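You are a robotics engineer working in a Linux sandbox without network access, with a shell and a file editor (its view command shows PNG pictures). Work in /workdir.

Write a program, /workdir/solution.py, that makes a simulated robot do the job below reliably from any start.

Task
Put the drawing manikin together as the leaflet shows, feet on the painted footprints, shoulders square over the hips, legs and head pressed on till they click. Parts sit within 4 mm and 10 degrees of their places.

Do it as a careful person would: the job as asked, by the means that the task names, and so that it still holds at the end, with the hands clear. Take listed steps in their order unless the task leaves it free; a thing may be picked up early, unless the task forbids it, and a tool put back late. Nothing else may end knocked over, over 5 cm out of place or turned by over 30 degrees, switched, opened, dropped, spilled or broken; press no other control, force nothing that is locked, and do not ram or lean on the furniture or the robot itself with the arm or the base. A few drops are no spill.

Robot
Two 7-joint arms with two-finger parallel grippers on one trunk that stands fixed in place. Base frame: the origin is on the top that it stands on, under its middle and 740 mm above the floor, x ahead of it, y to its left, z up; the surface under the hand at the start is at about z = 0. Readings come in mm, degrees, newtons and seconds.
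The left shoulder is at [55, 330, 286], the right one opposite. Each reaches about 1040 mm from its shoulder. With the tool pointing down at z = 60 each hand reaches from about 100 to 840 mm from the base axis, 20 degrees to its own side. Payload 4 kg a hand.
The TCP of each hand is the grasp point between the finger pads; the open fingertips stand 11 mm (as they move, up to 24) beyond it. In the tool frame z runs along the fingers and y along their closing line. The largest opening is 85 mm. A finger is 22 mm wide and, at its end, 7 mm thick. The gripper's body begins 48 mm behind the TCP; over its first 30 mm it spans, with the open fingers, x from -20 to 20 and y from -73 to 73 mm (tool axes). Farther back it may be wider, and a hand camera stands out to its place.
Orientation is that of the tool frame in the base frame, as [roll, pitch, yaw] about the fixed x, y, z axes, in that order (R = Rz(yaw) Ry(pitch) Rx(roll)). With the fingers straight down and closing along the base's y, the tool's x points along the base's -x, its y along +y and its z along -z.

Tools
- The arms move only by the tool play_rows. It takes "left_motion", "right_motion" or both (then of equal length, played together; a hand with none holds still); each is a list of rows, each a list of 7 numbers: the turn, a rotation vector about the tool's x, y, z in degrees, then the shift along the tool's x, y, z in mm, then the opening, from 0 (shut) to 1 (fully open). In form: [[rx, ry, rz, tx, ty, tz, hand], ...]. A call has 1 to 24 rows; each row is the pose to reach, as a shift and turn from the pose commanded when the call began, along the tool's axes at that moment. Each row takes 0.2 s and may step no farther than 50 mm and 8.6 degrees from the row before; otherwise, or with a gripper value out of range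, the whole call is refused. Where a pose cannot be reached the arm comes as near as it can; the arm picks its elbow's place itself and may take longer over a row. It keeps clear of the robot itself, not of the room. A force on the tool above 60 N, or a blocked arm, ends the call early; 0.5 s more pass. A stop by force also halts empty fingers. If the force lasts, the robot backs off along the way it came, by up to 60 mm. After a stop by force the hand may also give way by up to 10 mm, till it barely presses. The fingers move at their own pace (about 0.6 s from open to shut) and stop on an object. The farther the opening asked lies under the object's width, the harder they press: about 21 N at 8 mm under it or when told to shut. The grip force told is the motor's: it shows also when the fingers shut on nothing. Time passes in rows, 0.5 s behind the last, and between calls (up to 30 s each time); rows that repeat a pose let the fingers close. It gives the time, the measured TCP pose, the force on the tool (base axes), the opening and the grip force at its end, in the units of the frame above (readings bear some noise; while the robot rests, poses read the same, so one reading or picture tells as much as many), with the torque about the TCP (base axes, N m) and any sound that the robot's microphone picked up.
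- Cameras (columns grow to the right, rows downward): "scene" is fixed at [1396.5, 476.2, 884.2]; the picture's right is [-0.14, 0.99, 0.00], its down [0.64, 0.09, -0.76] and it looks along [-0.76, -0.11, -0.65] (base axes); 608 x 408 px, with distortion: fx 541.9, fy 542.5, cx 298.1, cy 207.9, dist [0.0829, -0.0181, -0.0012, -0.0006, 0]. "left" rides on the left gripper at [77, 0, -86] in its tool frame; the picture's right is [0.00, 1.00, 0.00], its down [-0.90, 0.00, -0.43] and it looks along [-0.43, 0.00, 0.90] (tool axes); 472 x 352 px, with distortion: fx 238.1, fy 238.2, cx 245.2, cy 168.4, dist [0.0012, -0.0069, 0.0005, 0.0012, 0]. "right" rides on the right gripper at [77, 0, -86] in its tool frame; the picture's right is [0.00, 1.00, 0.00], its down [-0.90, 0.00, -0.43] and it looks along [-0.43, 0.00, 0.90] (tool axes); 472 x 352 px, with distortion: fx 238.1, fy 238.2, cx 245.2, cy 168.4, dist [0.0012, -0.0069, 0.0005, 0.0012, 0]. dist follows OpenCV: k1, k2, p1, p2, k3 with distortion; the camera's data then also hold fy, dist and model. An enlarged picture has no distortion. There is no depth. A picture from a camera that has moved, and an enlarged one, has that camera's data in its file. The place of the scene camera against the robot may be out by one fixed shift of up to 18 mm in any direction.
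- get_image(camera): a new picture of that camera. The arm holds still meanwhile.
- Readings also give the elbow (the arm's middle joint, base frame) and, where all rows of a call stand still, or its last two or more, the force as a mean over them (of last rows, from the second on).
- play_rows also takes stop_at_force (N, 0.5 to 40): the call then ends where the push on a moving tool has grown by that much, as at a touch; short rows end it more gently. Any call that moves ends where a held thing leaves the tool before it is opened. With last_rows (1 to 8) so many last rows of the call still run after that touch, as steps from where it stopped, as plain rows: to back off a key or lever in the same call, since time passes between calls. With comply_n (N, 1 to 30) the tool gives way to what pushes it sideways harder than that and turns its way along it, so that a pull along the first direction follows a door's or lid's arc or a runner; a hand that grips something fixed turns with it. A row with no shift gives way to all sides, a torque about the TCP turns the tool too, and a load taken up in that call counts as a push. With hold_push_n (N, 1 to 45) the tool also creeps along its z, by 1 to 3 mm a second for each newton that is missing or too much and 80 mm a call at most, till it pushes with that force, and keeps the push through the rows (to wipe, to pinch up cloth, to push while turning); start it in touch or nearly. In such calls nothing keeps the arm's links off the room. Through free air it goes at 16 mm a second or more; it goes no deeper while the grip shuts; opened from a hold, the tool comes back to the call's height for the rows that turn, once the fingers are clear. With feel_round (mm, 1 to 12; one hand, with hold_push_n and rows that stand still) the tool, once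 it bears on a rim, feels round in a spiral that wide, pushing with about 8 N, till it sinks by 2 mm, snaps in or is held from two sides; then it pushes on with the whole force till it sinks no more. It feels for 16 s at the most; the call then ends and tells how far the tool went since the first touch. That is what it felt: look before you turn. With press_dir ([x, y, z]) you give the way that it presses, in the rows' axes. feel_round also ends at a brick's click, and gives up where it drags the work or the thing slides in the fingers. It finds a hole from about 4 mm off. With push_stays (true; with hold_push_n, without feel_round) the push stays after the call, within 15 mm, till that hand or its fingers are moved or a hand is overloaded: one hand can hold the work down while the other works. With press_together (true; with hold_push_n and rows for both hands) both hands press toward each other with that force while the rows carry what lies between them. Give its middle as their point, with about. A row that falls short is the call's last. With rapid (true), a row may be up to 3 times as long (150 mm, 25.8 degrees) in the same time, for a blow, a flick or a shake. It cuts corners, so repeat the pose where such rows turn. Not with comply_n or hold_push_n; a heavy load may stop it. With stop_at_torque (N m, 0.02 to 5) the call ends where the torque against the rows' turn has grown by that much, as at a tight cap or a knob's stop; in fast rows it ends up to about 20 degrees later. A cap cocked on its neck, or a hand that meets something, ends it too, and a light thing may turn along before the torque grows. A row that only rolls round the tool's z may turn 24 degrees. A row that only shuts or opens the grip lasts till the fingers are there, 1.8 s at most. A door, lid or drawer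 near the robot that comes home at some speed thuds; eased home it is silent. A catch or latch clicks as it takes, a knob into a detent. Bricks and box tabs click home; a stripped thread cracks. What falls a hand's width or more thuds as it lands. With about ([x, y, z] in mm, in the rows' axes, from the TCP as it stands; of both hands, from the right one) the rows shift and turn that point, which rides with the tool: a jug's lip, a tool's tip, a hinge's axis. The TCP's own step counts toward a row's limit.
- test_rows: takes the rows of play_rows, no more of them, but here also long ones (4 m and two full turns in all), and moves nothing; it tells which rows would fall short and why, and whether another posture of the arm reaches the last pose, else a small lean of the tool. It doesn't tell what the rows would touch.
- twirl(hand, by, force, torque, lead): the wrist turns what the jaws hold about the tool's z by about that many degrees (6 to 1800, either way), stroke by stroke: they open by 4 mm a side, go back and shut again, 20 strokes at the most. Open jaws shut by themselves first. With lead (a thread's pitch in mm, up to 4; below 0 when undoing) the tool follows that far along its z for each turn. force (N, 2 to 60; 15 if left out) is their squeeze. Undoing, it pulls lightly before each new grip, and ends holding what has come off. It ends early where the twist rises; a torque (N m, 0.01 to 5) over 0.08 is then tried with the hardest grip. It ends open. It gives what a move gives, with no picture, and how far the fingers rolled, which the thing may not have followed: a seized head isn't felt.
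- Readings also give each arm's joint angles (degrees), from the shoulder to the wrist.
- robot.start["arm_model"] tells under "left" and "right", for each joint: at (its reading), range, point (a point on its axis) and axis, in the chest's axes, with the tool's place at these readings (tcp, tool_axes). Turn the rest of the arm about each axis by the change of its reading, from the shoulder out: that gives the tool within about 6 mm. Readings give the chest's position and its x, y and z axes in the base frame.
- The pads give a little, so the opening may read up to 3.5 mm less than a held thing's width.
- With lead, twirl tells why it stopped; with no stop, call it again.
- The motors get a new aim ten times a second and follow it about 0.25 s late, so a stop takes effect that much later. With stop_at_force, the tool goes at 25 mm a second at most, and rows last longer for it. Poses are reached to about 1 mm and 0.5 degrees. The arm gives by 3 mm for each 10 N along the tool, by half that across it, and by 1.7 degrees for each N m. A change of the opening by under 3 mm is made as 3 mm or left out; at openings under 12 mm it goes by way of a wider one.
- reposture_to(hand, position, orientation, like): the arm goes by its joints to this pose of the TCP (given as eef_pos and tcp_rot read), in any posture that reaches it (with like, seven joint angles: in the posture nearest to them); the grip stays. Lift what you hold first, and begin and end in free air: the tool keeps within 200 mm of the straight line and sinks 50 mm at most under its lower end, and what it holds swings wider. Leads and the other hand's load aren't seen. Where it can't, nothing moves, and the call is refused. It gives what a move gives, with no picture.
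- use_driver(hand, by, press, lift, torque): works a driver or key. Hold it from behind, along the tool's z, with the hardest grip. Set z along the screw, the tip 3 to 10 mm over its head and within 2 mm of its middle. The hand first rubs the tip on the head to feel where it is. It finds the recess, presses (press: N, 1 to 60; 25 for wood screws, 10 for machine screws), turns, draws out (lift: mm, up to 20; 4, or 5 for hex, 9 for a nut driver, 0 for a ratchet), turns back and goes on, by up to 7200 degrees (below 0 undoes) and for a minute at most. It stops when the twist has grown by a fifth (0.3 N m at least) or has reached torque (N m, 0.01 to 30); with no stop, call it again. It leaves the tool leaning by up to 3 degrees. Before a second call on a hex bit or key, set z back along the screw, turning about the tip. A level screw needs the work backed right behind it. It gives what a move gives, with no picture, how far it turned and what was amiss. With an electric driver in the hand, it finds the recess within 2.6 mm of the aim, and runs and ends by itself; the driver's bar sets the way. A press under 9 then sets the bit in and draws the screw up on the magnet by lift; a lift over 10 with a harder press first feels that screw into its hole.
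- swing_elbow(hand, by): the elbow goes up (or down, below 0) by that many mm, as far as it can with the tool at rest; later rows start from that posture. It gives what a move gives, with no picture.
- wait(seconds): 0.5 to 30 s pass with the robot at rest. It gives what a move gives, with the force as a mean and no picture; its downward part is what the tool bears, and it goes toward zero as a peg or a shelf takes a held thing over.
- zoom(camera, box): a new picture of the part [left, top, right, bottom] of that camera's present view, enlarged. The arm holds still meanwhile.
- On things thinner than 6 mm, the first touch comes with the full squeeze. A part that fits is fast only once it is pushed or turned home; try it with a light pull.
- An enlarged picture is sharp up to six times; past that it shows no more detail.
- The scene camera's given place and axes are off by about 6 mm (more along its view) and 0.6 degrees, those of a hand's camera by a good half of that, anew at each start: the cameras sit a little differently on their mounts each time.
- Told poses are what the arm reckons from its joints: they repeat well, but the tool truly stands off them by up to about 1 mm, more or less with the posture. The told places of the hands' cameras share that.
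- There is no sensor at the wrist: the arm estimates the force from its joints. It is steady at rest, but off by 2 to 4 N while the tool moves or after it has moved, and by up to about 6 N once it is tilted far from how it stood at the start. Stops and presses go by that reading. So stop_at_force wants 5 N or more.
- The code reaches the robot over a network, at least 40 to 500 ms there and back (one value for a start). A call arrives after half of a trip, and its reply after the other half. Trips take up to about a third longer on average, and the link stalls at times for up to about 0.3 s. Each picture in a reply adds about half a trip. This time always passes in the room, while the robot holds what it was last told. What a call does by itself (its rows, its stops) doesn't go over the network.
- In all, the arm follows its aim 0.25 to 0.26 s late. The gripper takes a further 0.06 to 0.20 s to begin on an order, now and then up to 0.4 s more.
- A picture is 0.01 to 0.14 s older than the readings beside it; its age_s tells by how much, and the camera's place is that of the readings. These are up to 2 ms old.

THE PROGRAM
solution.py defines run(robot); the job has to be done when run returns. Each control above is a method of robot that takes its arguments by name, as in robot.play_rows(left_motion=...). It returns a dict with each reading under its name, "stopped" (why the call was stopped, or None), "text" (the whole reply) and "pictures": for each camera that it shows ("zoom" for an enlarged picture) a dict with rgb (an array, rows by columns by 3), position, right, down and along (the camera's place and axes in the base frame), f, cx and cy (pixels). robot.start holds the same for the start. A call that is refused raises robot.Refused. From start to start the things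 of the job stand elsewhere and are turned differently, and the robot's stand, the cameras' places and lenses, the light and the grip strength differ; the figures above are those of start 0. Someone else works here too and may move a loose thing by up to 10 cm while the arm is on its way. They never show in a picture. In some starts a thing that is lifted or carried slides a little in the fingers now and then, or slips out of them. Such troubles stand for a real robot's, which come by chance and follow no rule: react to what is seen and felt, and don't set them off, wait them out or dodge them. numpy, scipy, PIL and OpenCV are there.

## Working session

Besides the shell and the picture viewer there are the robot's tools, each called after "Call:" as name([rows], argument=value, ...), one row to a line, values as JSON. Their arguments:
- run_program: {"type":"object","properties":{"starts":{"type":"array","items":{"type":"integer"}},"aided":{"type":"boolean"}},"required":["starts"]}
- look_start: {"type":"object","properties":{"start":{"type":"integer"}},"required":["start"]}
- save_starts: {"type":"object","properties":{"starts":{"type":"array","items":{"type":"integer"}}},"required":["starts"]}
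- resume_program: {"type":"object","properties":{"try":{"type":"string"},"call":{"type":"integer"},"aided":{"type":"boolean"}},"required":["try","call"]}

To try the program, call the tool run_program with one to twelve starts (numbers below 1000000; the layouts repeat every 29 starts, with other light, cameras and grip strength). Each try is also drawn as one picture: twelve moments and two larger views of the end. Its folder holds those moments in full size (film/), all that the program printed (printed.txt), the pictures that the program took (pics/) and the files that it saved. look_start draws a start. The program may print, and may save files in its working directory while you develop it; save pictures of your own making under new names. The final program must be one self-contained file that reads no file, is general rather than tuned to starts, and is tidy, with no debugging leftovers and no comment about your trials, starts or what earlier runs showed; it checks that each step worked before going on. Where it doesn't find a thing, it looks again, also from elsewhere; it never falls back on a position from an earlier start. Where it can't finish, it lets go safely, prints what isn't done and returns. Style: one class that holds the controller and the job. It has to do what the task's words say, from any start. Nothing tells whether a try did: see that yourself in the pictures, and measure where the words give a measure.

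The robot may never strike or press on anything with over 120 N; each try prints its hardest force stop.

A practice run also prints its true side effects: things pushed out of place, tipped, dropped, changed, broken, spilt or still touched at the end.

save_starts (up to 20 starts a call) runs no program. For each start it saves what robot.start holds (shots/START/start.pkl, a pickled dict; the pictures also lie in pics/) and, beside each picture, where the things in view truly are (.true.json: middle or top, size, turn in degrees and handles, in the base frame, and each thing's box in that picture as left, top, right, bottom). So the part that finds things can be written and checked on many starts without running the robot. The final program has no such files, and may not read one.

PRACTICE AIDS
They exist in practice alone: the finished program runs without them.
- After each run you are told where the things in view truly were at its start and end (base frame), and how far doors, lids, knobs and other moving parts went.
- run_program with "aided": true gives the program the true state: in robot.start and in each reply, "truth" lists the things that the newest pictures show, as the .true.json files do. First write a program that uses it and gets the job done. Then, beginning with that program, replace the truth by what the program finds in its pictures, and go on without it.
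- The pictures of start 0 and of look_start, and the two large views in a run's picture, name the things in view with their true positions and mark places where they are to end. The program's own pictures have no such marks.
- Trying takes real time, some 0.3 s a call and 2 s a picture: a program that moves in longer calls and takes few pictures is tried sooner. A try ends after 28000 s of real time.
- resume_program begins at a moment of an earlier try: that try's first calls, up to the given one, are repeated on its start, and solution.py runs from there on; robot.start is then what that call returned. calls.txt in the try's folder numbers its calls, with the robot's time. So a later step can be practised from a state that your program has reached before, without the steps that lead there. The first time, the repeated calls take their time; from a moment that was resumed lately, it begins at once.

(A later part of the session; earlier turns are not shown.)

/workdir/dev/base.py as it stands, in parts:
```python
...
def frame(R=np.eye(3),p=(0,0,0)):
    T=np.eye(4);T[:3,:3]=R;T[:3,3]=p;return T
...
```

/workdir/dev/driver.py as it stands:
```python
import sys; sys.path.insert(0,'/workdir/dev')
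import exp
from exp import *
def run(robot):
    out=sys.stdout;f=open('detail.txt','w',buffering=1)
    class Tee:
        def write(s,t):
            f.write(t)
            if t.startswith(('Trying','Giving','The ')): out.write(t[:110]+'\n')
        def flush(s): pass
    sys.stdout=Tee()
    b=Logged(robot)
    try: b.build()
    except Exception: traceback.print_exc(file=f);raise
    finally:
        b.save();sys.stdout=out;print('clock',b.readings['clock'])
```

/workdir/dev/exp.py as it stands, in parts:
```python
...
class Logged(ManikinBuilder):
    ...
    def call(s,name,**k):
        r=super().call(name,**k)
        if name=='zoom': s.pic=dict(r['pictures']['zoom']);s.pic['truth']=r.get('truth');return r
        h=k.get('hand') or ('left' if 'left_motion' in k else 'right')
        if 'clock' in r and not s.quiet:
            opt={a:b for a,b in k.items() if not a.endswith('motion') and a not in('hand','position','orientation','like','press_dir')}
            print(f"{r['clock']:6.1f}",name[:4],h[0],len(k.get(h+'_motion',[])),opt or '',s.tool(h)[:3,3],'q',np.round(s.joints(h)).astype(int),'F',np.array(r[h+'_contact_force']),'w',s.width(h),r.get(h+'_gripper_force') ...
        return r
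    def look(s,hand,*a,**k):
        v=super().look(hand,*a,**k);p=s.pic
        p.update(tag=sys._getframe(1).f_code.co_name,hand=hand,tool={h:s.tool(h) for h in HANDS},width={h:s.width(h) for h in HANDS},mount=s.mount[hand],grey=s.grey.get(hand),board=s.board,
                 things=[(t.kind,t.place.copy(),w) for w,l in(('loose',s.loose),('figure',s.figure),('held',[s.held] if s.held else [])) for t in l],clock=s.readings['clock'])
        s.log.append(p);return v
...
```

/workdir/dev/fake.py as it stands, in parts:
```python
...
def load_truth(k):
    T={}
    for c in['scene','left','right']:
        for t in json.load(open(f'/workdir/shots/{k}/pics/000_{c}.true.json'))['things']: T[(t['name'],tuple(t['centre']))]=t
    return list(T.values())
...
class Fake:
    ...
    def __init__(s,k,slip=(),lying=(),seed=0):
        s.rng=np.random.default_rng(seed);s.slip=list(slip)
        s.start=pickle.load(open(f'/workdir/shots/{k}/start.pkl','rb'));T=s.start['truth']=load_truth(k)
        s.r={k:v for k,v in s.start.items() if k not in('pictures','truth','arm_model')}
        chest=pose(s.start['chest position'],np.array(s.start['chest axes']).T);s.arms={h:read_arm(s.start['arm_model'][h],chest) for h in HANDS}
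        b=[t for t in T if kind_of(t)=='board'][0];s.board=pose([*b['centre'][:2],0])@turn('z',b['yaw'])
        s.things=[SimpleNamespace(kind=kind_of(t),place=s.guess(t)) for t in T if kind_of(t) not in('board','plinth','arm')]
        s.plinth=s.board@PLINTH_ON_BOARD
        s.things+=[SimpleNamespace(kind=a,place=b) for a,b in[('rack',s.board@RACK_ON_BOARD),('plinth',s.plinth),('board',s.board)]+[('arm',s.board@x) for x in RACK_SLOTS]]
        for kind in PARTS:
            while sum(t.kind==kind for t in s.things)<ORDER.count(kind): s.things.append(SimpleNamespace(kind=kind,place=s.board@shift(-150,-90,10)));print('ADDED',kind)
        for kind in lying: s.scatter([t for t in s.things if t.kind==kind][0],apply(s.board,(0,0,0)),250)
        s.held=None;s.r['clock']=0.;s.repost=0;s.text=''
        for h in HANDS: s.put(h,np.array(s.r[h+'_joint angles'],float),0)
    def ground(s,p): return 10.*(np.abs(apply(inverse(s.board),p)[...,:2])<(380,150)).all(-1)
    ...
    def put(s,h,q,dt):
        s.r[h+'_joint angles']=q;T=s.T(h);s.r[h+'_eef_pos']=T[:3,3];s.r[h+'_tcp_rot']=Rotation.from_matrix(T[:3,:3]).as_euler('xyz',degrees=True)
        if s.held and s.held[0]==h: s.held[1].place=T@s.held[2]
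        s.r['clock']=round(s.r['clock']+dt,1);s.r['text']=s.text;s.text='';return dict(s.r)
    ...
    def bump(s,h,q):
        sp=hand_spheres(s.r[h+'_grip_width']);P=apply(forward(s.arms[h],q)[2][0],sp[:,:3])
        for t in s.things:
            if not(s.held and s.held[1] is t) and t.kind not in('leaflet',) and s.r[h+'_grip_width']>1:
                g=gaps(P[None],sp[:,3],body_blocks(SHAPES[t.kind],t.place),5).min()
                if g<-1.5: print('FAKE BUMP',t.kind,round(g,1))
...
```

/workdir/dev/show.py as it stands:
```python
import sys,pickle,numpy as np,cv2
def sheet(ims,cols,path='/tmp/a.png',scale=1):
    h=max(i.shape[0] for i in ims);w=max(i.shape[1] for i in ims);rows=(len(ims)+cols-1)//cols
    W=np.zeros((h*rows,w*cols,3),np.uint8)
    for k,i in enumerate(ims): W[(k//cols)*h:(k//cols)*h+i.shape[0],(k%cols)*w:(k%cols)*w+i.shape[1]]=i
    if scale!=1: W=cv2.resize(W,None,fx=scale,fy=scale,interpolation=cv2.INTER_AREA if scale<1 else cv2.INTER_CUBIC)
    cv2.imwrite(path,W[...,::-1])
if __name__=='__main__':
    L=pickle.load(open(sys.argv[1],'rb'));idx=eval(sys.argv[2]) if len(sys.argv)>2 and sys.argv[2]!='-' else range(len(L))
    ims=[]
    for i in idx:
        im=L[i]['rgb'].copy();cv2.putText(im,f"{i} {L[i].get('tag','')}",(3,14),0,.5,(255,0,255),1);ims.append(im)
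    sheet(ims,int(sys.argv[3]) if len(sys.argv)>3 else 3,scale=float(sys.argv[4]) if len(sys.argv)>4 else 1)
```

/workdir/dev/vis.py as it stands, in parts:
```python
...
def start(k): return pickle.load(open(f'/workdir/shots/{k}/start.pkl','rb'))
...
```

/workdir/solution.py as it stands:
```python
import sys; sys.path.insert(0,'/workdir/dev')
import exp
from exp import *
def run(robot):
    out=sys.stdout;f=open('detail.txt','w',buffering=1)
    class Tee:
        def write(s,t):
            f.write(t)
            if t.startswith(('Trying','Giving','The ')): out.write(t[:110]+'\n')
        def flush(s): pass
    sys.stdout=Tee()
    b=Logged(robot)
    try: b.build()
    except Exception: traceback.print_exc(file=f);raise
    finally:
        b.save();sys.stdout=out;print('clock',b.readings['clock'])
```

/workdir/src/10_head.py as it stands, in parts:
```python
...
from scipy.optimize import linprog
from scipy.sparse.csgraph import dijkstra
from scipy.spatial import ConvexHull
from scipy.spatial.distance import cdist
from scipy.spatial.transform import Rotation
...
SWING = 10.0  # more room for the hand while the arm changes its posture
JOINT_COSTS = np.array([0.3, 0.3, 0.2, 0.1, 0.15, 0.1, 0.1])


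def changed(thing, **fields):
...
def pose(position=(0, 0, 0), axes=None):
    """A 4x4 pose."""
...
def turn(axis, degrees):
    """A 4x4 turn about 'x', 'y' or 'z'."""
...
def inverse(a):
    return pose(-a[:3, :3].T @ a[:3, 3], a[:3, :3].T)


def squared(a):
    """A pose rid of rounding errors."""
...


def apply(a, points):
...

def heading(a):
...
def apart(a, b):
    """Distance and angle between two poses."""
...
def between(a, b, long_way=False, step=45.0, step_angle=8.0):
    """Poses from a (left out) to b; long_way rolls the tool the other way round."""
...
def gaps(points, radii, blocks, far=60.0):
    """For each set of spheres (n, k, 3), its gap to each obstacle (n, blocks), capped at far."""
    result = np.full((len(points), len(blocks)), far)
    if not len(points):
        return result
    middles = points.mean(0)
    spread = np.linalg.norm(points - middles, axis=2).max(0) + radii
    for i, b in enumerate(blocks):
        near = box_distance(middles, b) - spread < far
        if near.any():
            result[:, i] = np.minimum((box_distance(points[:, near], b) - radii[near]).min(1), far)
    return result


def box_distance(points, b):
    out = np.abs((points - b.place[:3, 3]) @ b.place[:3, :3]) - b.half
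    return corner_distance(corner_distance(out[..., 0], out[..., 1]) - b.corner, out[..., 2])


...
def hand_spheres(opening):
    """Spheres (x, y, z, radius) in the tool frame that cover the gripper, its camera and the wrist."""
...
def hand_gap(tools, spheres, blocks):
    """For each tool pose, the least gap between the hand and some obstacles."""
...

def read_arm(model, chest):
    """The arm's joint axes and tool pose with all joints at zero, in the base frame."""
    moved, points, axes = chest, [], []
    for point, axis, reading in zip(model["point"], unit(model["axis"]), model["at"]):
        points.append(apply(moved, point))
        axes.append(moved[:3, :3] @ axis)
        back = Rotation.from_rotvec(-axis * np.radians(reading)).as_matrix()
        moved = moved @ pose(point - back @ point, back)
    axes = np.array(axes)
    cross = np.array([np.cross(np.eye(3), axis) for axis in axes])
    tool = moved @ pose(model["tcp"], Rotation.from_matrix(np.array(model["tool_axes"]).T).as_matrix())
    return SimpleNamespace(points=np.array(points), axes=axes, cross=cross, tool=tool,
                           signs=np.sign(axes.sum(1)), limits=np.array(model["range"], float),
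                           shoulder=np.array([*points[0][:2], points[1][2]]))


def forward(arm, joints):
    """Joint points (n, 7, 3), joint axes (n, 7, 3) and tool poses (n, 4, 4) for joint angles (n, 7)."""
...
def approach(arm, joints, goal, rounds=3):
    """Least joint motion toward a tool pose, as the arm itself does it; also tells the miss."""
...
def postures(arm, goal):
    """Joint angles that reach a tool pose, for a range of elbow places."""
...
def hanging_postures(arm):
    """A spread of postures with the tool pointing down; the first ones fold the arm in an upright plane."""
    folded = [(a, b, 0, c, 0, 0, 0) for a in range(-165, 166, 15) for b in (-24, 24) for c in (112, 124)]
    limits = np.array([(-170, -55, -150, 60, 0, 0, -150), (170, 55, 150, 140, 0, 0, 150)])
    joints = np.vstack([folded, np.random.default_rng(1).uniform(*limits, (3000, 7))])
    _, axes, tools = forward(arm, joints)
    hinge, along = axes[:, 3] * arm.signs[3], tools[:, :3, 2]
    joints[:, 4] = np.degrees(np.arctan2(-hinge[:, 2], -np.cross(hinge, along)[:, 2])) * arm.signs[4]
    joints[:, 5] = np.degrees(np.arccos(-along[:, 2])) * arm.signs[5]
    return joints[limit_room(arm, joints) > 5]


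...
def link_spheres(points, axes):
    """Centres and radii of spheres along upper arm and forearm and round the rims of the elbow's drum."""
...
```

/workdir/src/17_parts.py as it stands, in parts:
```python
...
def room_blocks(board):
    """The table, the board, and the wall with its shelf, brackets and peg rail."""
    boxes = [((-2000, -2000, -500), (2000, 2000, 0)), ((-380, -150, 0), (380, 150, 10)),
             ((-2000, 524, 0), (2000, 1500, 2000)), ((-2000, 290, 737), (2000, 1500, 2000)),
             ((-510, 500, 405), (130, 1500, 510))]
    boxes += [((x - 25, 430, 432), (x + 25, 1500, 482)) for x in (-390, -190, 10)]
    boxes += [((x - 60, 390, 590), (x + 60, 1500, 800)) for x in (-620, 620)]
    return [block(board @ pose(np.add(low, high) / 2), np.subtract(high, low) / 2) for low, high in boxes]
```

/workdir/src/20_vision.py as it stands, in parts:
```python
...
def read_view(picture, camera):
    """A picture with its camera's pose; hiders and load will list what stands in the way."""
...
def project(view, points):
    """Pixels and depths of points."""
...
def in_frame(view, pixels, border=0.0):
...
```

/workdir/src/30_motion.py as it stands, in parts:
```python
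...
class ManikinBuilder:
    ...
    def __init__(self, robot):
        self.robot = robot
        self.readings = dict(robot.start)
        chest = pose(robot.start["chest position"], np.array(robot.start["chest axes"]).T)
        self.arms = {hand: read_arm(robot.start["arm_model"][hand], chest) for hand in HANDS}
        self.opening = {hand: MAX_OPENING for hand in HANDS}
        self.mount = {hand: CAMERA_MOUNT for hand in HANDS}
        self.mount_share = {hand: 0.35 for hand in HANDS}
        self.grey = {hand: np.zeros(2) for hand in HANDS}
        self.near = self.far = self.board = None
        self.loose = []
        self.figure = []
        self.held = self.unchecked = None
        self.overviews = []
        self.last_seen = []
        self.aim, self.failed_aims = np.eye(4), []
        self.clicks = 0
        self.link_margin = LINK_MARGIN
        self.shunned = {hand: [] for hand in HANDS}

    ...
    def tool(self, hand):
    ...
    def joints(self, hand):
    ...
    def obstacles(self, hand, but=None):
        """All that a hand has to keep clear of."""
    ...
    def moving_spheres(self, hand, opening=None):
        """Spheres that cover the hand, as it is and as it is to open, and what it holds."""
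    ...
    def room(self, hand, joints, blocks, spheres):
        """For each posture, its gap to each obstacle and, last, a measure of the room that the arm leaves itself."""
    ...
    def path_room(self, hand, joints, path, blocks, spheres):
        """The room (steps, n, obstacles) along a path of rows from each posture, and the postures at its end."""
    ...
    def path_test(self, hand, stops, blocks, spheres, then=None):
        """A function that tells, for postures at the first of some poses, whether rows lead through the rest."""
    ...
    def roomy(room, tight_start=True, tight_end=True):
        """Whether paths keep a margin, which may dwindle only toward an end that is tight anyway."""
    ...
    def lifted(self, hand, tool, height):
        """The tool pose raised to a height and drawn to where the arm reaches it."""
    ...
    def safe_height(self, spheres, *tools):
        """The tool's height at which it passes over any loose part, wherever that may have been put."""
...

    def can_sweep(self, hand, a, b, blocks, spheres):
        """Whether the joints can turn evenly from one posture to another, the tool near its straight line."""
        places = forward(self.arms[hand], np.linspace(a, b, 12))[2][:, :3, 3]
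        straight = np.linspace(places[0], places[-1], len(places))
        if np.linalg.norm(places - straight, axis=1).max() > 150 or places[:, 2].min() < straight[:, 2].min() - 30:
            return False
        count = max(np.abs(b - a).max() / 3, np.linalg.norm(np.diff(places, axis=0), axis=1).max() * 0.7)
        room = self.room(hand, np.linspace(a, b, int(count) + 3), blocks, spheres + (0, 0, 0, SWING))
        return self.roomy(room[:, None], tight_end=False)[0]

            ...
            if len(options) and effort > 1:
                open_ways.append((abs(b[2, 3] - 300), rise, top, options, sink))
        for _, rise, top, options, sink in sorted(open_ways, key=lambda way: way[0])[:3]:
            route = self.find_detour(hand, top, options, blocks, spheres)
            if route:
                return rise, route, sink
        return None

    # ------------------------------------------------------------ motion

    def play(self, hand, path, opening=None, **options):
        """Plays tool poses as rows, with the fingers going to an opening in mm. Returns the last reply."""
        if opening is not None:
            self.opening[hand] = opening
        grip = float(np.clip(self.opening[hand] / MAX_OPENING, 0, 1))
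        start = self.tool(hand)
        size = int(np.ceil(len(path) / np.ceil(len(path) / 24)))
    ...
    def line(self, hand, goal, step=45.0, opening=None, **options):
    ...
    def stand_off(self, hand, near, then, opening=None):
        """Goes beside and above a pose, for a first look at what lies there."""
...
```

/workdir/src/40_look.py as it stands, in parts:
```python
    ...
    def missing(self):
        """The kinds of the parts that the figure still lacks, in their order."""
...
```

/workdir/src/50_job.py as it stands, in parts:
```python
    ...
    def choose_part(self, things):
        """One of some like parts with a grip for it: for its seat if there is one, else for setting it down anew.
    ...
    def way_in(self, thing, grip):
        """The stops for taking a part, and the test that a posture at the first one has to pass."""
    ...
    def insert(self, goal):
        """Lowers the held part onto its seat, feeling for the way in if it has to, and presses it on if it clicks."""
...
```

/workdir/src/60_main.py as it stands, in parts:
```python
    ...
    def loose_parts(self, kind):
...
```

```bash
cd /workdir
cat > dev/state.py <<'EOF'
"""rebuild a builder from a log entry"""
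from fake import *
def rebuild(run,i,start=None,joints=None):
    L=pickle.load(open(f'/workdir/runs/{run}/log.pkl','rb'));p=L[i];k=int(run.split('start')[1])
    F=Fake(start if start is not None else (k if os.path.exists(f'/workdir/shots/{k}') else k%29));b=Logged(F)
    for h in HANDS:
        q=np.array((joints or {}).get(h,p.get('joints',{}).get(h,F.r[h+'_joint angles'])),float)
        if not(joints and h in joints): q=approach(b.arms[h],q[None],p['tool'][h],8)[0][0]
        F.r[h+'_grip_width']=p['width'][h];b.opening[h]=p['width'][h];b.readings.update(F.put(h,q,0))
    b.board=p['board'];b.near,b.far=HANDS if b.board[1,3]>0 else HANDS[::-1]
    b.loose=[SimpleNamespace(kind=a,place=P) for a,P,w in p['things'] if w=='loose']
    b.figure=[SimpleNamespace(kind=a,place=P,seat=np.eye(4)) for a,P,w in p['things'] if w=='figure']
    for t in b.figure[1:]: t.seat=min(PARTS[t.kind].seats,key=lambda s:apart(b.figure[0].place@s,t.place)[0])
    return b,F,L
EOF
python3 - <<'EOF'
import re
s=open('/workdir/dev/exp.py').read()
s=s.replace("tool={h:s.tool(h) for h in HANDS},","tool={h:s.tool(h) for h in HANDS},joints={h:s.joints(h) for h in HANDS},")
open('/workdir/dev/exp.py','w').write(s)
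EOF
```

```text
(no output)
```

```bash
cd /workdir/dev; export OMP_NUM_THREADS=1; cat > /tmp/p1.py <<'EOF'
import sys;sys.path.insert(0,'/workdir/dev')
from state import *
b,F,L=rebuild('014_start121',12,joints={'left':[76,29,103,99,-28,89,-150]})
h=b.near;B=inverse(b.board)
print(h,b.joints(h),(B@b.tool(h))[:3,3],b.tool(h)[:3,3])
for t in b.loose: print(t.kind,(B@t.place)[:3,3],round(heading(B@t.place)))
for t in F.things:
    if t.kind=='leaflet': print('true',(B@t.place)[:3,3],heading(B@t.place))
bl=b.obstacles(h);sp=b.moving_spheres(h)
r=b.room(h,b.joints(h)[None],bl,sp)[0]
for i in np.argsort(r)[:5]: print(i,r[i],i<len(bl) and ((B@bl[i].place)[:3,3],bl[i].half))
pts=forward(b.arms[h],b.joints(h)[None])[0][0];print(apply(B,pts))
# all starts: room of near hand
for k in list(range(29))+list(range(58,78))+[88,121,134]:
    F=Fake(k);b=Logged(F);b.board=F.board;h='left' if F.board[1,3]>0 else 'right';b.loose=[t for t in F.things if t.kind!='board'];B=inverse(b.board)
    bl=b.obstacles(h);r=b.room(h,b.joints(h)[None],bl,b.moving_spheres(h))[0];i=r.argmin()
    print(k,h[0],(B@b.tool(h))[:3,3].round(),b.joints(h).round().astype(int),round(r.min()),i,len(bl))
EOF
python3 /tmp/p1.py 2>&1 | grep -v ADDED
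```

```text
right [  48.3  -26.3   99.6  110.8   28.2   67.3 -139.3] [-36.6 426.9 237.4] [ 174.2 -657.3  237.4]
rack [250.  80.  10.] 0
arm [269.1  80.  135.3] 0
arm [230.9  80.  135.3] 180
leaflet [-82.  200.7   0. ] 5
chest [ 124.2 -133.2    9.8] -80
ball [-182.1  127.1   10.1] -130
head [152.6 148.8  46.5] 120
neck [108.4  64.1  10.1] -130
true [-84.9 198.4   0. ] 5.044282917074397
14 -20.660742742990497 (array([ 10., 965., 457.]), array([ 25., 535.,  25.]))
9 -15.266726253024785 (array([   0., 1012., 1000.]), array([2000.,  488., 1000.]))
11 -12.189945417430998 (array([-190. , 1000. ,  457.5]), array([320. , 500. ,  52.5]))
10 -4.110028911985523 (array([   0. ,  895. , 1368.5]), array([2000. ,  605. ,  631.5]))
32 -2.1443590931106637 (array([-88.7, 277. , 129.6]), array([222.,  20., 162.]))
[[275.6 276.2 157.7]
 [270.3 275.9 286. ]
 [258.4 368.5 474.7]
 [252.2 455.6 666.2]
 [ 60.  434.9 588.1]
 [-37.4 427.1 546.9]
 [-36.9 426.9 379.4]]
0 l [-94. 150. 281.] [ -91  -23  -54  119  -19   76 -135] 58 1 57
1 r [-128.  434.  380.] [  38  -26   79   91 -154  -93   42] -23 13 57
2 l [ 15. 151. 340.] [ 82 -25  76 101  25  86 170] -6 10 57
3 l [ 37. 428. 387.] [  41  -26   81   89 -155  -94   41] -40 14 57
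4 r [-129.  433.  318.] [  38  -24   87  101 -156  -81   44] -23 11 57
5 r [-41. -29. 244.] [132 -43  98  94  44  82 141] 60 0 57
6 r [ 93. 134. 301.] [ -91  -24  -56  115  -20   80 -138] 54 1 57
7 l [ 41. -28. 271.] [132 -52  83  91  52  95 133] 39 38 57
8 r [ 99. 178. 342.] [ -79  -22  -39  112  -14   86 -136] 34 10 57
9 r [198. 200. 245.] [  0 -29   0 138   0  69   0] -1 57 57
10 r [-41. -29. 244.] [132 -43  98  94  44  82 141] 60 0 57
11 r [  7. 113. 296.] [-129  -36  -73  105  -34   88 -118] 51 38 57
12 r [-41. -28. 244.] [132 -43  98  94  44  82 141] 57 38 57
13 r [101. 185. 348.] [ -76  -22  -35  111  -12   87 -137] 25 10 57
14 r [ 99. 177. 332.] [ -80  -22  -40  113  -14   84 -136] 38 10 57
15 l [-198.  200.  244.] [  0 -29   0 138   0  69   0] -1 57 57
16 r [ 93. 134. 352.] [ -87  -23  -50  107  -18   88 -140] 54 1 57
17 l [ 41. -28. 302.] [132 -50  82  87  50  98 135] 43 38 57
18 r [ 95. 149. 288.] [ -91  -23  -54  118  -19   77 -136] 57 1 57
19 r [ 99. 177. 306.] [ -88  -24  -45  117  -17   81 -131] 53 1 57
20 r [-41. -29. 245.] [131 -46  94  94  47  84 138] 32 37 57
21 l [-198.  200.  244.] [  0 -29   0 138   0  69   0] -1 57 57
22 l [ 15. 149. 390.] [-137  -32  -68   90  -31  102 -114] 43 5 57
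23 l [-198.  200.  244.] [  0 -29   0 138   0  69   0] -1 57 57
24 r [ 91. 120. 318.] [ -97  -28  -57  111  -23   85 -135] 29 38 57
25 r [100. 180. 286.] [ -90  -24  -46  121  -18   77 -130] 56 1 57
26 r [-41. -28. 244.] [132 -43  98  94  44  82 141] -1 38 57
27 r [198. 200. 244.] [  0 -28   0 138   0  69   0] -1 57 57
28 l [ 26. 127. 322.] [-138  -37  -74   98  -35   93 -114] 20 4 57
58 l [ 41. -28. 243.] [132 -53  86  94  52  90 133] 41 38 57
59 r [-152.  204.  357.] [-151  -34  -73   93  -33   97 -103] 43 38 57
60 l [-48.  60. 244.] [112 -37  80 115  38  76 135] 21 38 57
61 l [ 41. -29. 309.] [132 -50  82  86  50  99 136] 5 38 57
62 r [ -8. 123. 350.] [ 88 -33  52 109  25  92 141] -4 38 57
63 r [-41. -29. 244.] [131 -46  94  94  47  84 138] 55 38 57
64 r [197. 200. 244.] [  0 -29   0 138   0  68   0] -1 57 57
65 l [ 40. -28. 303.] [132 -50  82  86  50  98 135] 43 38 57
66 r [-41. -28. 244.] [132 -44  98  94  43  82 141] 33 38 57
67 r [ 93. 139. 347.] [ -87  -23  -50  108  -18   88 -139] 54 1 57
68 r [ 97. 167. 321.] [ -88  -24  -45  114  -17   84 -133] 53 1 57
69 r [-41. -29. 244.] [132 -43  98  94  44  82 141] -4 38 57
70 r [  7. 107. 366.] [-132  -39  -64   94  -36  103 -115] 47 6 57
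71 r [198. 200. 244.] [  0 -29   0 137   0  69   0] -1 57 57
72 r [ 98. 171. 309.] [ -88  -24  -46  116  -17   81 -132] 53 1 57
73 l [-197.  200.  244.] [  0 -29   0 138   0  69   0] -1 57 57
74 r [  7. 118. 274.] [-130  -37  -74  108  -36   84 -116] 60 0 57
75 l [-198.  200.  244.] [  0 -29   0 138   0  69   0] -1 57 57
76 r [-41. -29. 244.] [132 -43  98  94  44  82 141] 10 38 57
77 r [ 91. 109. 340.] [ -92  -24  -58  107  -20   87 -142] 53 1 57
88 r [  1. 183. 363.] [ -77  -22  -35  108  -12   90 -137] 28 10 57
121 r [-38. 429. 238.] [  48  -26  100  111   28   67 -139] -20 14 57
134 r [-41. -29. 244.] [131 -46  94  94  47  84 138] 7 38 57
```

```bash
cd /workdir/dev; export OMP_NUM_THREADS=1; grep -n "repo\|Trying" ../runs/014_start134/detail.txt | tail -24 | cut -c1-90 | head -8;  cat > /tmp/p2.py <<'EOF'
import sys;sys.path.insert(0,'/workdir/dev')
from state import *
b,F,L=rebuild('014_start134',149,joints={'left':[78,21,95,99,-21,83,-161],'right':[132,-51,129,39,38,101,168]})
h=b.near;B=inverse(b.board)
print(h,b.joints(h),(B@b.tool(h))[:3,3],b.tool(h)[:3,3],b.missing())
t=b.loose_parts('head')[0];thing,grip=b.choose_part([t])
stops,passable=b.way_in(thing,grip)
near=stops[0];bl=b.obstacles(h);sp=b.moving_spheres(h,41)
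def why(q):
    r=b.room(h,q,bl,sp);return [(x.round().astype(int).tolist(),round(a.min()),int(a.argmin())) for x,a in zip(q,r)]
q=postures(b.arms[h],near);print(near[:3,3],why(q[passable(q)]))
print('safe',b.safe_height(sp,near))
for z in (130,190,250,310):
    g=b.lifted(h,near,z);q=postures(b.arms[h],g);ok=b.path_test(h,[g,near],bl,sp,passable)(q);print(z,why(q[ok]))
t0=time.time()
try: b.stand_off(h,near,passable,41)
except RuntimeError as e: print(e)
print(time.time()-t0)
EOF
timeout 500 python3 /tmp/p2.py 2>&1 | grep -v ADDED | cut -c1-400
```

```text
231: 542.9 repo r 0  [ 249.4 -238.3  208.9] q [-70 -21 -68 130 -24  63 150] F [-0.6 -0.3  
237: 558.0 repo r 0  [ 246.3 -235.9  173.3] q [-79 -22 -78 135 -29  56 155] F [-0.4  0.4  
239: 569.2 repo r 0  [ 361.2 -341.7  316. ] q [-113  -30  -72  104  -29   87   -1] F [0.2 
254: 596.9 repo r 0  [ 286.1 -237.   250.4] q [-73 -24 -68 121 -23  70 -36] F [0.5 0.5 0.7
299: 707.5 repo r 0  [ 361.1 -260.9  360.2] q [-98 -29 -71  96 -27  94  -4] F [ 0.3 -0.8  
300: 712.6 repo r 0  [ 277.7 -250.8  396.1] q [-62 -24 -48  99 -18  97  74] F [0.8 0.  0.4
301: 717.9 repo r 0  [ 127.2 -160.3  305.9] q [-42 -29 -46 121 -29  97 153] F [ 0.6 -0.3  
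304: 738.4 repo r 0  [ 127.8 -209.   305.7] q [ 61 -24   1 124   0  80 159] F [-0.6  0.1  
right [132. -51. 129.  39.  38. 101. 168.] [-320.1  138.1  305.9] [ 580.  -650.7  305.9] ['head']
===== grip head 12 ('cost', 44, 'width', 27, 'at', array([ 0. , -0. , 27.9]), 'z', array([-0.,  0., -1.]), 'y', array([-1.,  0.,  0.]), 'tilt', 0) 1.0
[193.  -83.6 108.3] [([90, 19, 36, 134, -20, 33, 111], 40, 19), ([61, 17, 0, 133, 0, 30, 88], 40, 19), ([33, 21, -35, 132, 22, 33, 64], 40, 19), ([18, 28, -57, 131, 39, 39, 46], 40, 19), ([11, 37, -71, 131, 50, 48, 33], 40, 19), ([9, 46, -81, 131, 57, 57, 23], 38, 18), ([8, 55, -90, 131, 62, 68, 16], 37, 18), ([10, 64, -97, 131, 66, 79, 10], 37, 18), ([91, 19, 36, 134, 160, -33, -69], 40, 19), ([3
safe 84.45187402575837
130 [([96, 15, 42, 132, -17, 37, 108], 43, 10), ([61, 13, 0, 131, 0, 36, 88], 47, 10), ([28, 18, -40, 130, 19, 38, 67], 47, 18), ([14, 26, -62, 130, 35, 43, 50], 42, 18), ([8, 35, -75, 129, 46, 51, 37], 39, 18), ([6, 44, -85, 129, 53, 60, 27], 36, 18), ([7, 53, -93, 129, 58, 70, 19], 36, 18), ([9, 62, -100, 129, 62, 80, 12], 36, 18), ([96, 16, 42, 132, 163, -37, -72], 43, 10), ([28, 18, -40, 130, 
190 [([8, 14, -62, 124, 15, 51, 71], 17, 10), ([0, 22, -78, 123, 27, 55, 57], 37, 18), ([-2, 30, -87, 123, 36, 60, 45], 34, 18), ([-1, 39, -95, 123, 43, 68, 35], 33, 18), ([2, 48, -102, 123, 49, 76, 25], 32, 18), ([5, 57, -108, 124, 53, 85, 17], 34, 18), ([8, 13, -62, 124, -165, -51, -109], 17, 10), ([0, 22, -78, 123, -154, -55, -123], 37, 18), ([-2, 30, -87, 123, -144, -60, -135], 34, 18), ([-1, 
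250 [([-13, 18, -91, 116, 20, 66, 63], 6, 10), ([-10, 27, -97, 116, 29, 70, 51], 31, 18), ([-7, 36, -103, 116, 36, 76, 41], 30, 18), ([-2, 44, -109, 116, 42, 83, 31], 30, 18), ([3, 52, -114, 116, 46, 91, 22], 32, 18), ([-13, 18, -91, 116, -160, -66, -117], 5, 10), ([-10, 27, -97, 116, -151, -70, -129], 31, 18), ([-7, 36, -103, 116, -144, -76, -139], 30, 18)]
310 [([-17, 25, -105, 107, 24, 80, 56], 21, 10), ([-11, 33, -109, 108, 31, 85, 45], 29, 18), ([-5, 41, -114, 108, 37, 92, 35], 29, 18), ([1, 48, -119, 108, 41, 98, 26], 32, 18), ([-17, 25, -105, 108, -156, -80, -124], 21, 10), ([-11, 33, -109, 108, -149, -85, -135], 29, 18)]
the arm finds no way there
69.57547497749329
```

```bash
cd /workdir/dev; export OMP_NUM_THREADS=1; cat > /tmp/p3.py <<'EOF'
import sys;sys.path.insert(0,'/workdir/dev')
from state import *
from show import sheet
ims=[]
for k in list(range(29))+list(range(58,78))+[88,121,134]:
    F=Fake(k);p=F.start['pictures']['scene'];v=read_view(p,squared(pose(p['position'],np.c_[p['right'],p['down'],p['along']])))
    P=apply(F.board,[(x,y,z) for x in(-390,-190,10) for y,z in((524,457),(440,457))]);u=project(v,P)[0]
    if in_frame(v,u).sum()>=4:
        im=p['rgb'].copy()
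        for a,c in zip(u[::2],u[1::2]): cv2.circle(im,tuple(a.astype(int)),2,(255,0,0));cv2.circle(im,tuple(c.astype(int)),2,(0,255,0))
        cv2.putText(im,str(k),(3,14),0,.5,(255,0,255),1);ims.append(im);print(k,end=' ')
sheet(ims[:4],2)
EOF
timeout 500 python3 /tmp/p3.py 2>&1 | grep -v ADDED | cut -c1-400
```

```text
20 24 25 26 27 59 60 63 67 70 72 74 76 88 
```

View /tmp/a.png

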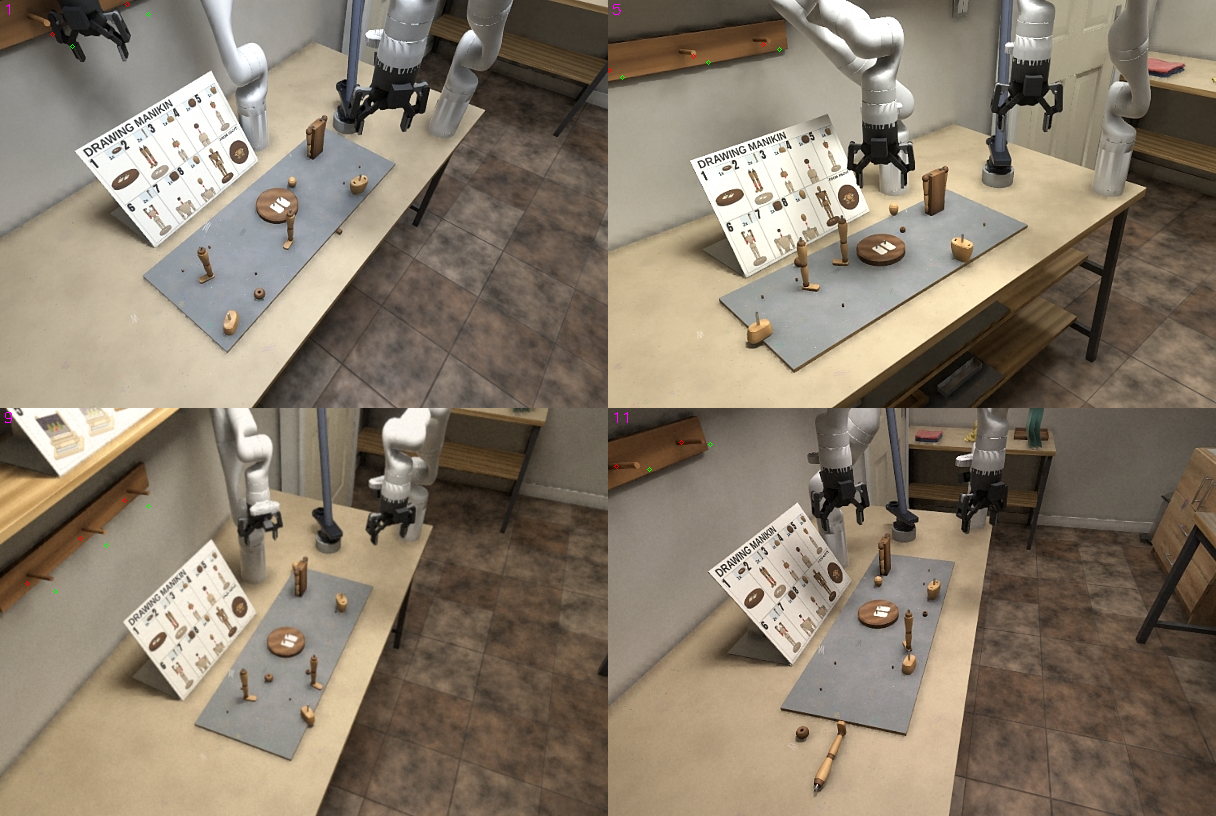

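```bash
cd /workdir/dev; export OMP_NUM_THREADS=1; cat > /tmp/p3.py <<'EOF'
import sys;sys.path.insert(0,'/workdir/dev')
from state import *
from show import sheet
ims=[];ks=[]
for k in list(range(29))+list(range(58,78))+[88,121,134]:
    F=Fake(k);p=F.start['pictures']['scene'];J=json.load(open(f'/workdir/shots/{k}/pics/000_scene.json'));C=squared(pose(p['position'],np.c_[p['right'],p['down'],p['along']]))
    K=np.array([[p['f'],0,p['cx']],[0,J.get('fy',p['f']),p['cy']],[0,0,1]]);D=np.array(J['dist'],float)
    def pr(P): return cv2.projectPoints(apply(inverse(C)@F.board,P),np.zeros(3),np.zeros(3),K,D)[0][:,0]
    for x in (10,-190):
        u=pr([(x,524,457),(x,440,457)]);c=u.mean(0)
        if (c>25).all() and (c<(585,385)).all() and (x==10 or len(ims)%6):
            z=4;M=np.array([[z,0,100-z*c[0]],[0,z,100-z*c[1]]]);im=cv2.warpAffine(p['rgb'],M,(200,200),flags=cv2.INTER_CUBIC)
            for y,col in((524,(255,0,0)),(480,(0,0,255)),(440,(0,255,0))): cv2.circle(im,tuple((M@np.r_[pr([(x,y,457.)])[0],1]).astype(int)),3,col,-1)
            cv2.putText(im,f'{k} {x} {"L" if F.board[1,3]>0 else "R"}',(3,14),0,.5,(255,0,255),1);ims.append(im)
sheet(ims[:30],6)
EOF
timeout 500 python3 /tmp/p3.py 2>&1 | grep -v ADDED | cut -c1-400
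```

```text
(no output)
```

View /tmp/a.png

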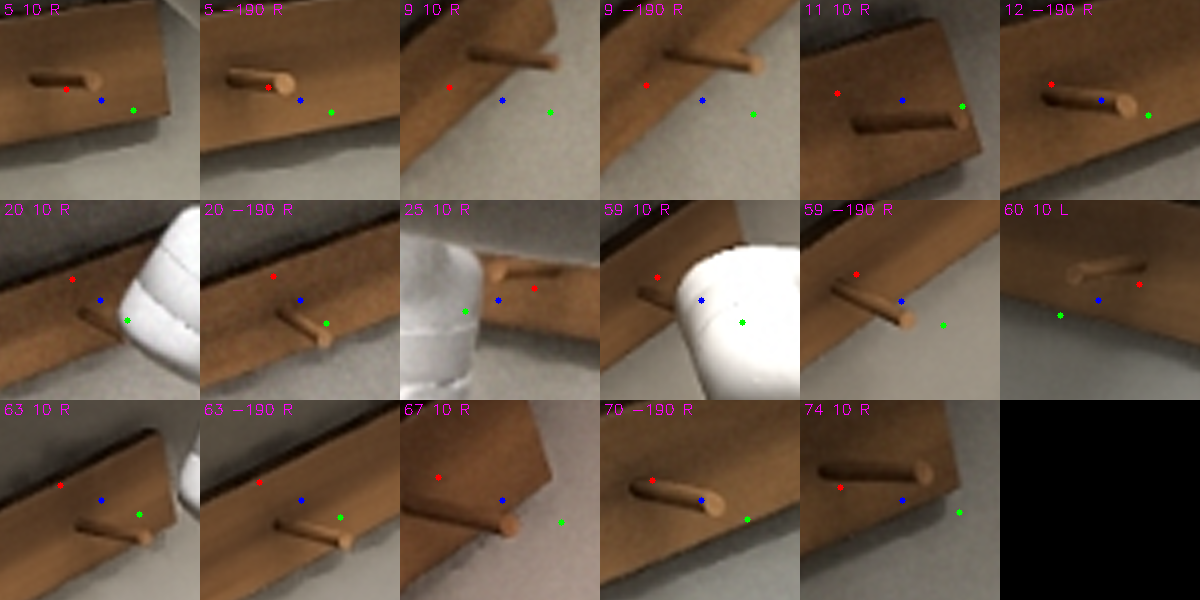

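```bash
cd /workdir/dev; export OMP_NUM_THREADS=1; cat > /tmp/p4.py <<'EOF'
import sys;sys.path.insert(0,'/workdir/dev')
from state import *
from scipy.optimize import least_squares
tips={(5,10):(91,81),(9,10):(155,62),(11,10):(160,120),(12,-190):(126,106),(20,-190):(124,140),(25,10):(97,70),(59,-190):(107,119),(60,10):(75,75),(63,10):(145,138),(67,10):(109,125),(70,-190):(115,104),(74,10):(124,72)}
roots={(5,10):(35,78),(9,10):(72,53),(11,10):(58,124),(12,-190):(48,96),(20,-190):(82,112),(59,-190):(38,87),(60,10):(143,64),(63,10):(80,126),(70,-190):(35,88),(74,10):(25,70)}
def cam(k):
    F=Fake(k);p=F.start['pictures']['scene'];J=json.load(open(f'/workdir/shots/{k}/pics/000_scene.json'));C=squared(pose(p['position'],np.c_[p['right'],p['down'],p['along']]))
    K=np.array([[p['f'],0,p['cx']],[0,J.get('fy',p['f']),p['cy']],[0,0,1]]);D=np.array(J['dist'],float)
    return lambda P: cv2.projectPoints(apply(inverse(C)@F.board,P),np.zeros(3),np.zeros(3),K,D)[0][:,0]
cs={k:cam(k) for k,_ in tips}
for obs in (tips,roots):
    def res(p): return np.concatenate([cs[k]([(x+p[0],p[1],p[2])])[0]-(cs[k]([(x,524,457),(x,440,457.)]).mean(0)+(np.array(u)-100)/4) for (k,x),u in obs.items()])
    r=least_squares(res,[0,470,457]);print(r.x,np.sqrt(np.diag(np.linalg.inv(r.jac.T@r.jac)))*r.fun.std(),r.fun.round())
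# start hands near the pegs: nearest robot points
for k in (1,3,4,121):
    F=Fake(k);b=Logged(F);h='left' if F.board[1,3]>0 else 'right';B=inverse(F.board);P,A,T=forward(b.arms[h],b.joints(h)[None]);c,r=link_spheres(P,A);c=apply(B,c[0])
    print(k,'ymax links',(c[:,1]+r).max(),'zmax',(c[:,2]+r).max(),(B@T[0])[:3,:].round(1).tolist())
    sp=hand_spheres(85);S=np.vstack([np.c_[apply(B@T[0],sp[:,:3]),sp[:,3]],np.c_[c,r]])
    print('  ymax hand',(S[:len(sp),1]+sp[:,3]).max(),[ (x,[round((np.linalg.norm(S[:,:3]-(x,y,460),axis=1)-S[:,3]).min()) for y in (440,460,480,500,520)]) for x in(-190,10)])
EOF
timeout 500 python3 /tmp/p4.py 2>&1 | grep -v ADDED | cut -c1-400
```

```text
[ -4.9 451.5 465.6] [5.6 7.6 5. ] [ 6.  4. -6. 10. -6. -7. -1. -2. -3. -8. -7.  6.  4. -2. -2.  5. -6. -9.  6. -5.  1. -1.  2.  6.]
[ -7.6 517.  457.9] [6.9 9.9 5.8] [ 7.  3. -5. 10. -5. -7. -0. -2. -3. -7.  4. -1. -5.  5. -5. -9.  3. -0.  4.  6.]
1 ymax links 532.6157186929652 zmax 738.7979257743132 [[0.7, 0.7, -0.0, -128.8], [0.7, -0.7, 0.0, 433.5], [-0.0, -0.0, -1.0, 379.3]]
  ymax hand 523.3524556982685 [(-190, [19, 7, 6, 17, 34]), (10, [72, 63, 58, 57, 61])]
3 ymax links 529.3712422239744 zmax 746.4055155635057 [[-0.7, 0.7, 0.0, 37.0], [0.7, 0.7, 0.0, 428.0], [0.0, 0.0, -1.0, 386.9]]
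  ymax hand 517.7260731302113 [(-190, [58, 71, 85, 101, 115]), (10, [-9, 2, 17, 19, 28])]
4 ymax links 516.0062653543088 zmax 739.6876824690124 [[0.7, 0.7, 0.0, -128.1], [0.7, -0.7, 0.0, 433.2], [0.0, -0.0, -1.0, 317.7]]
  ymax hand 523.0608229140396 [(-190, [20, 25, 35, 49, 64]), (10, [51, 49, 52, 60, 71])]
121 ymax links 533.0338247991384 zmax 733.2861664631575 [[0.7, 0.7, 0.0, -37.4], [0.7, -0.7, 0.0, 429.2], [0.0, 0.0, -1.0, 237.6]]
  ymax hand 519.4463387722317 [(-190, [109, 112, 117, 125, 134]), (10, [6, 14, 27, 43, 48])]
```

```bash
cd /workdir; cp -r src src_ctx5; python3 - <<'EOF'
import re
def sub(f,a,b,new):
    s=open(f).read();i=s.index(a);j=s.index(b,i) if b else len(s);open(f,'w').write(s[:i]+new+s[j:])
def rep(f,a,b):
    s=open(f).read();assert s.count(a)==1,(f,a,s.count(a));open(f,'w').write(s.replace(a,b))
open('/workdir/dev/ed.py','w').write('''def sub(f,a,b,new):
    f='/workdir/src/'+f;s=open(f).read();i=s.index(a);j=s.index(b,i) if b else len(s);open(f,'w').write(s[:i]+new+s[j:])
def rep(f,a,b):
    f='/workdir/src/'+f;s=open(f).read();assert s.count(a)==1,(f,a,s.count(a));open(f,'w').write(s.replace(a,b))
''')
H='src/10_head.py';M='src/30_motion.py'
rep(H,"from scipy.sparse.csgraph import dijkstra\nfrom scipy.spatial import ConvexHull\n","from scipy.sparse import csr_matrix\nfrom scipy.sparse.csgraph import dijkstra\nfrom scipy.spatial import ConvexHull, KDTree\n")
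rep(H,"JOINT_COSTS = np.array([0.3, 0.3, 0.2, 0.1, 0.15, 0.1, 0.1])\n","JOINT_COSTS = np.array([0.3, 0.3, 0.2, 0.1, 0.15, 0.1, 0.1])\nJOINT_SWEEPS = np.array([1, 2, 0.7, 1, 0.4, 0.5, 0.25])  # how much room each joint's turn takes\n")
sub(H,"    middles = points.mean(0)\n    spread","def box_distance",'''    of_spheres, of_sets = points.mean(0), points.mean(1)
    middles = np.vstack([of_spheres, of_sets])
    spread = np.r_[np.linalg.norm(points - of_spheres, axis=2).max(0) + radii,
                   (np.linalg.norm(points - of_sets[:, None], axis=2) + radii).max(1)]
    for i, b in enumerate(blocks):
        near = box_distance(middles, b) - spread < far
        spheres, sets = near[:len(radii)], near[len(radii):]
        if spheres.any() and sets.any():
            result[sets, i] = np.minimum((box_distance(points[sets][:, spheres], b) - radii[spheres]).min(1), far)
    return result


''')
rep(H,'''def read_arm(model, chest):
    """The arm's joint axes and tool pose with all joints at zero, in the base frame."""
''','''def read_arm(model, chest, joints):
    """The arm's joint axes and tool pose with all joints at zero, in the base frame.

    The second joint is kept to the side that it is on: the shelf leaves the upper arm no room to pass the upright."""
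''')
rep(H,'''    return SimpleNamespace(points=np.array(points), axes=axes, cross=cross, tool=tool,
                           signs=np.sign(axes.sum(1)), limits=np.array(model["range"], float),
''','''    limits = np.array(model["range"], float)
    limits[1, int(joints[1] < 0)] = 0
    return SimpleNamespace(points=np.array(points), axes=axes, cross=cross, tool=tool,
                           signs=np.sign(axes.sum(1)), limits=limits,
''')
rep(H,"uniform(*limits, (3000, 7))","uniform(*limits, (5000, 7))")
rep(M,'read_arm(robot.start["arm_model"][hand], chest) for','read_arm(robot.start["arm_model"][hand], chest, self.joints(hand)) for')
sub('src/17_parts.py',"             ((-2000, 524, 0)","    boxes += [((x - 60",'''             ((-2000, 531, 0), (2000, 1500, 2000)), ((-2000, 290, 737), (2000, 1500, 2000)),
             ((-510, 510, 405), (110, 1500, 510))]
    boxes += [((x - 16, 444, 445), (x + 16, 1500, 480)) for x in (-395, -195, 5)]
''')
sub(M,"    def can_sweep","    # ------------------------------------------------------------ motion",'''    def crossings(self, hand, goal, spheres):
        """Pairs of poses over the tool and over a goal, from the lowest safe height up."""
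        start = self.tool(hand)
        lowest = min(start[2, 3], goal[2, 3])
        if np.linalg.norm(goal[:2, 3] - start[:2, 3]) > 110:
            lowest = max(lowest, self.safe_height(spheres, start, goal))
        heights = [lowest] + [h for h in (130, 190, 250, 310, 370, 440) if h > lowest + 20]
        return [(self.lifted(hand, start, h), self.lifted(hand, goal, h)) for h in heights]

    def plan_rows(self, hand, goal, then, blocks, spheres):
        """A way to a pose by rows alone, or None."""
        start, now = self.tool(hand), self.joints(hand)[None]
        for long_way in (False, True):
            for a, b in self.crossings(hand, goal, spheres):
                path = between(start, a, step=35) + between(a, b, long_way) + between(b, goal, step=35)
                room, end = self.path_room(hand, now, path, blocks, spheres)
                if self.roomy(room)[0] and then(end)[0]:
                    return path, [], []
        return None

    def ramps(self, hand, goals, then, blocks, spheres):
        """The postures to which rows lead up from the tool, and those from which they lead down to any of some goals.

        Each comes with these rows and a drawback. The present posture and those at the goals need no rows."""
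        start, now, arm = self.tool(hand), self.joints(hand), self.arms[hand]
        rises, sinks = [SimpleNamespace(joints=now, rows=[start], drawback=150)], []
        for a, _ in self.crossings(hand, goals[0], spheres):
            rows = between(start, a, step=35)
            room, top = self.path_room(hand, now[None], rows, blocks, spheres)
            if self.roomy(room)[0] and hand_gap(a[None], spheres + (0, 0, 0, SWING), blocks)[0] >= 4:
                rises.append(SimpleNamespace(joints=top[0], rows=rows, drawback=len(rows)))
        for rank, goal in enumerate(goals):
            for b, drawback in [(goal, 150)] + [(b, 0) for _, b in self.crossings(hand, goal, spheres)]:
                options, rows = postures(arm, b), between(b, goal, step=35)
                if len(options) and hand_gap(b[None], spheres + (0, 0, 0, SWING), blocks)[0] >= 2:
                    room, end = self.path_room(hand, options, rows, blocks, spheres)
                    fit = self.roomy(room, tight_start=False) & then(goal)(end)
                    drawbacks = drawback + 12 * rank + len(rows) + 2 * (60 - room[0].min(1)) + np.abs(options[:, 4])
                    sinks += [SimpleNamespace(joints=q, rows=rows, drawback=d) for q, d in zip(options[fit], drawbacks[fit])]
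        return rises, sinks

    def can_sweep(self, hand, a, b, blocks, spheres):
        """Whether the joints can turn evenly from one posture to another, the tool near its straight line."""
        places = forward(self.arms[hand], np.linspace(a, b, 12))[2][:, :3, 3]
        straight = np.linspace(places[0], places[-1], len(places))
        if np.linalg.norm(places - straight, axis=1).max() > 150 or places[:, 2].min() < straight[:, 2].min() - 30:
            return False
        count = max(np.abs(b - a).max() / 3, np.linalg.norm(np.diff(places, axis=0), axis=1).max() * 0.7)
        return self.roomy(self.room(hand, np.linspace(a, b, int(count) + 3), blocks, spheres)[:, None])[0]

    def postures_near(self, hand, joints, blocks, spheres):
        """Postures that spread out from a given one, none of them tighter than that."""
        found, random = joints[None], np.random.default_rng(1)
        least = np.minimum(self.room(hand, found, blocks, spheres), 9)
        for spread in (3, 5, 7, 10, 14):
            tries = found[random.integers(len(found), size=250)] + random.normal(0, spread, (250, 7)) / JOINT_SWEEPS ** 0.7
            room = self.room(hand, tries, blocks, spheres)
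            good = np.flatnonzero((room >= least).all(1))
            found = np.vstack([found, tries[good[np.argsort(np.maximum(12 - room[good], 0).sum(1))[:50]]]])
        return found[1:]

    def find_detour(self, hand, rises, sinks, blocks, spheres):
        """A rise, a route of postures from it by way of a roadmap, and the sink that it leads to; or None."""
        ends, roadmap = np.array([ramp.joints for ramp in rises + sinks]), hanging_postures(self.arms[hand])
        roadmap = roadmap[forward(self.arms[hand], roadmap)[2][:, 2, 3] > self.safe_height(spheres, turn("x", 180))]
        nodes = [ends, roadmap[self.room(hand, roadmap, blocks, spheres).min(1) >= 9]]
        nodes += [self.postures_near(hand, ramp.joints, blocks, spheres) for ramp in rises[:1] + sinks[:1]
                  if min(other.drawback for other in (rises if ramp is rises[0] else sinks)) >= 150]
        nodes = np.vstack(nodes)
        count, links = len(nodes), np.zeros((len(nodes),) * 2, bool)
        for first, last in ((0, len(ends)), (len(ends), len(ends) + len(roadmap)), (len(ends), count)):
            pass
        return None

''')
EOF
```

```text
(no output)
```

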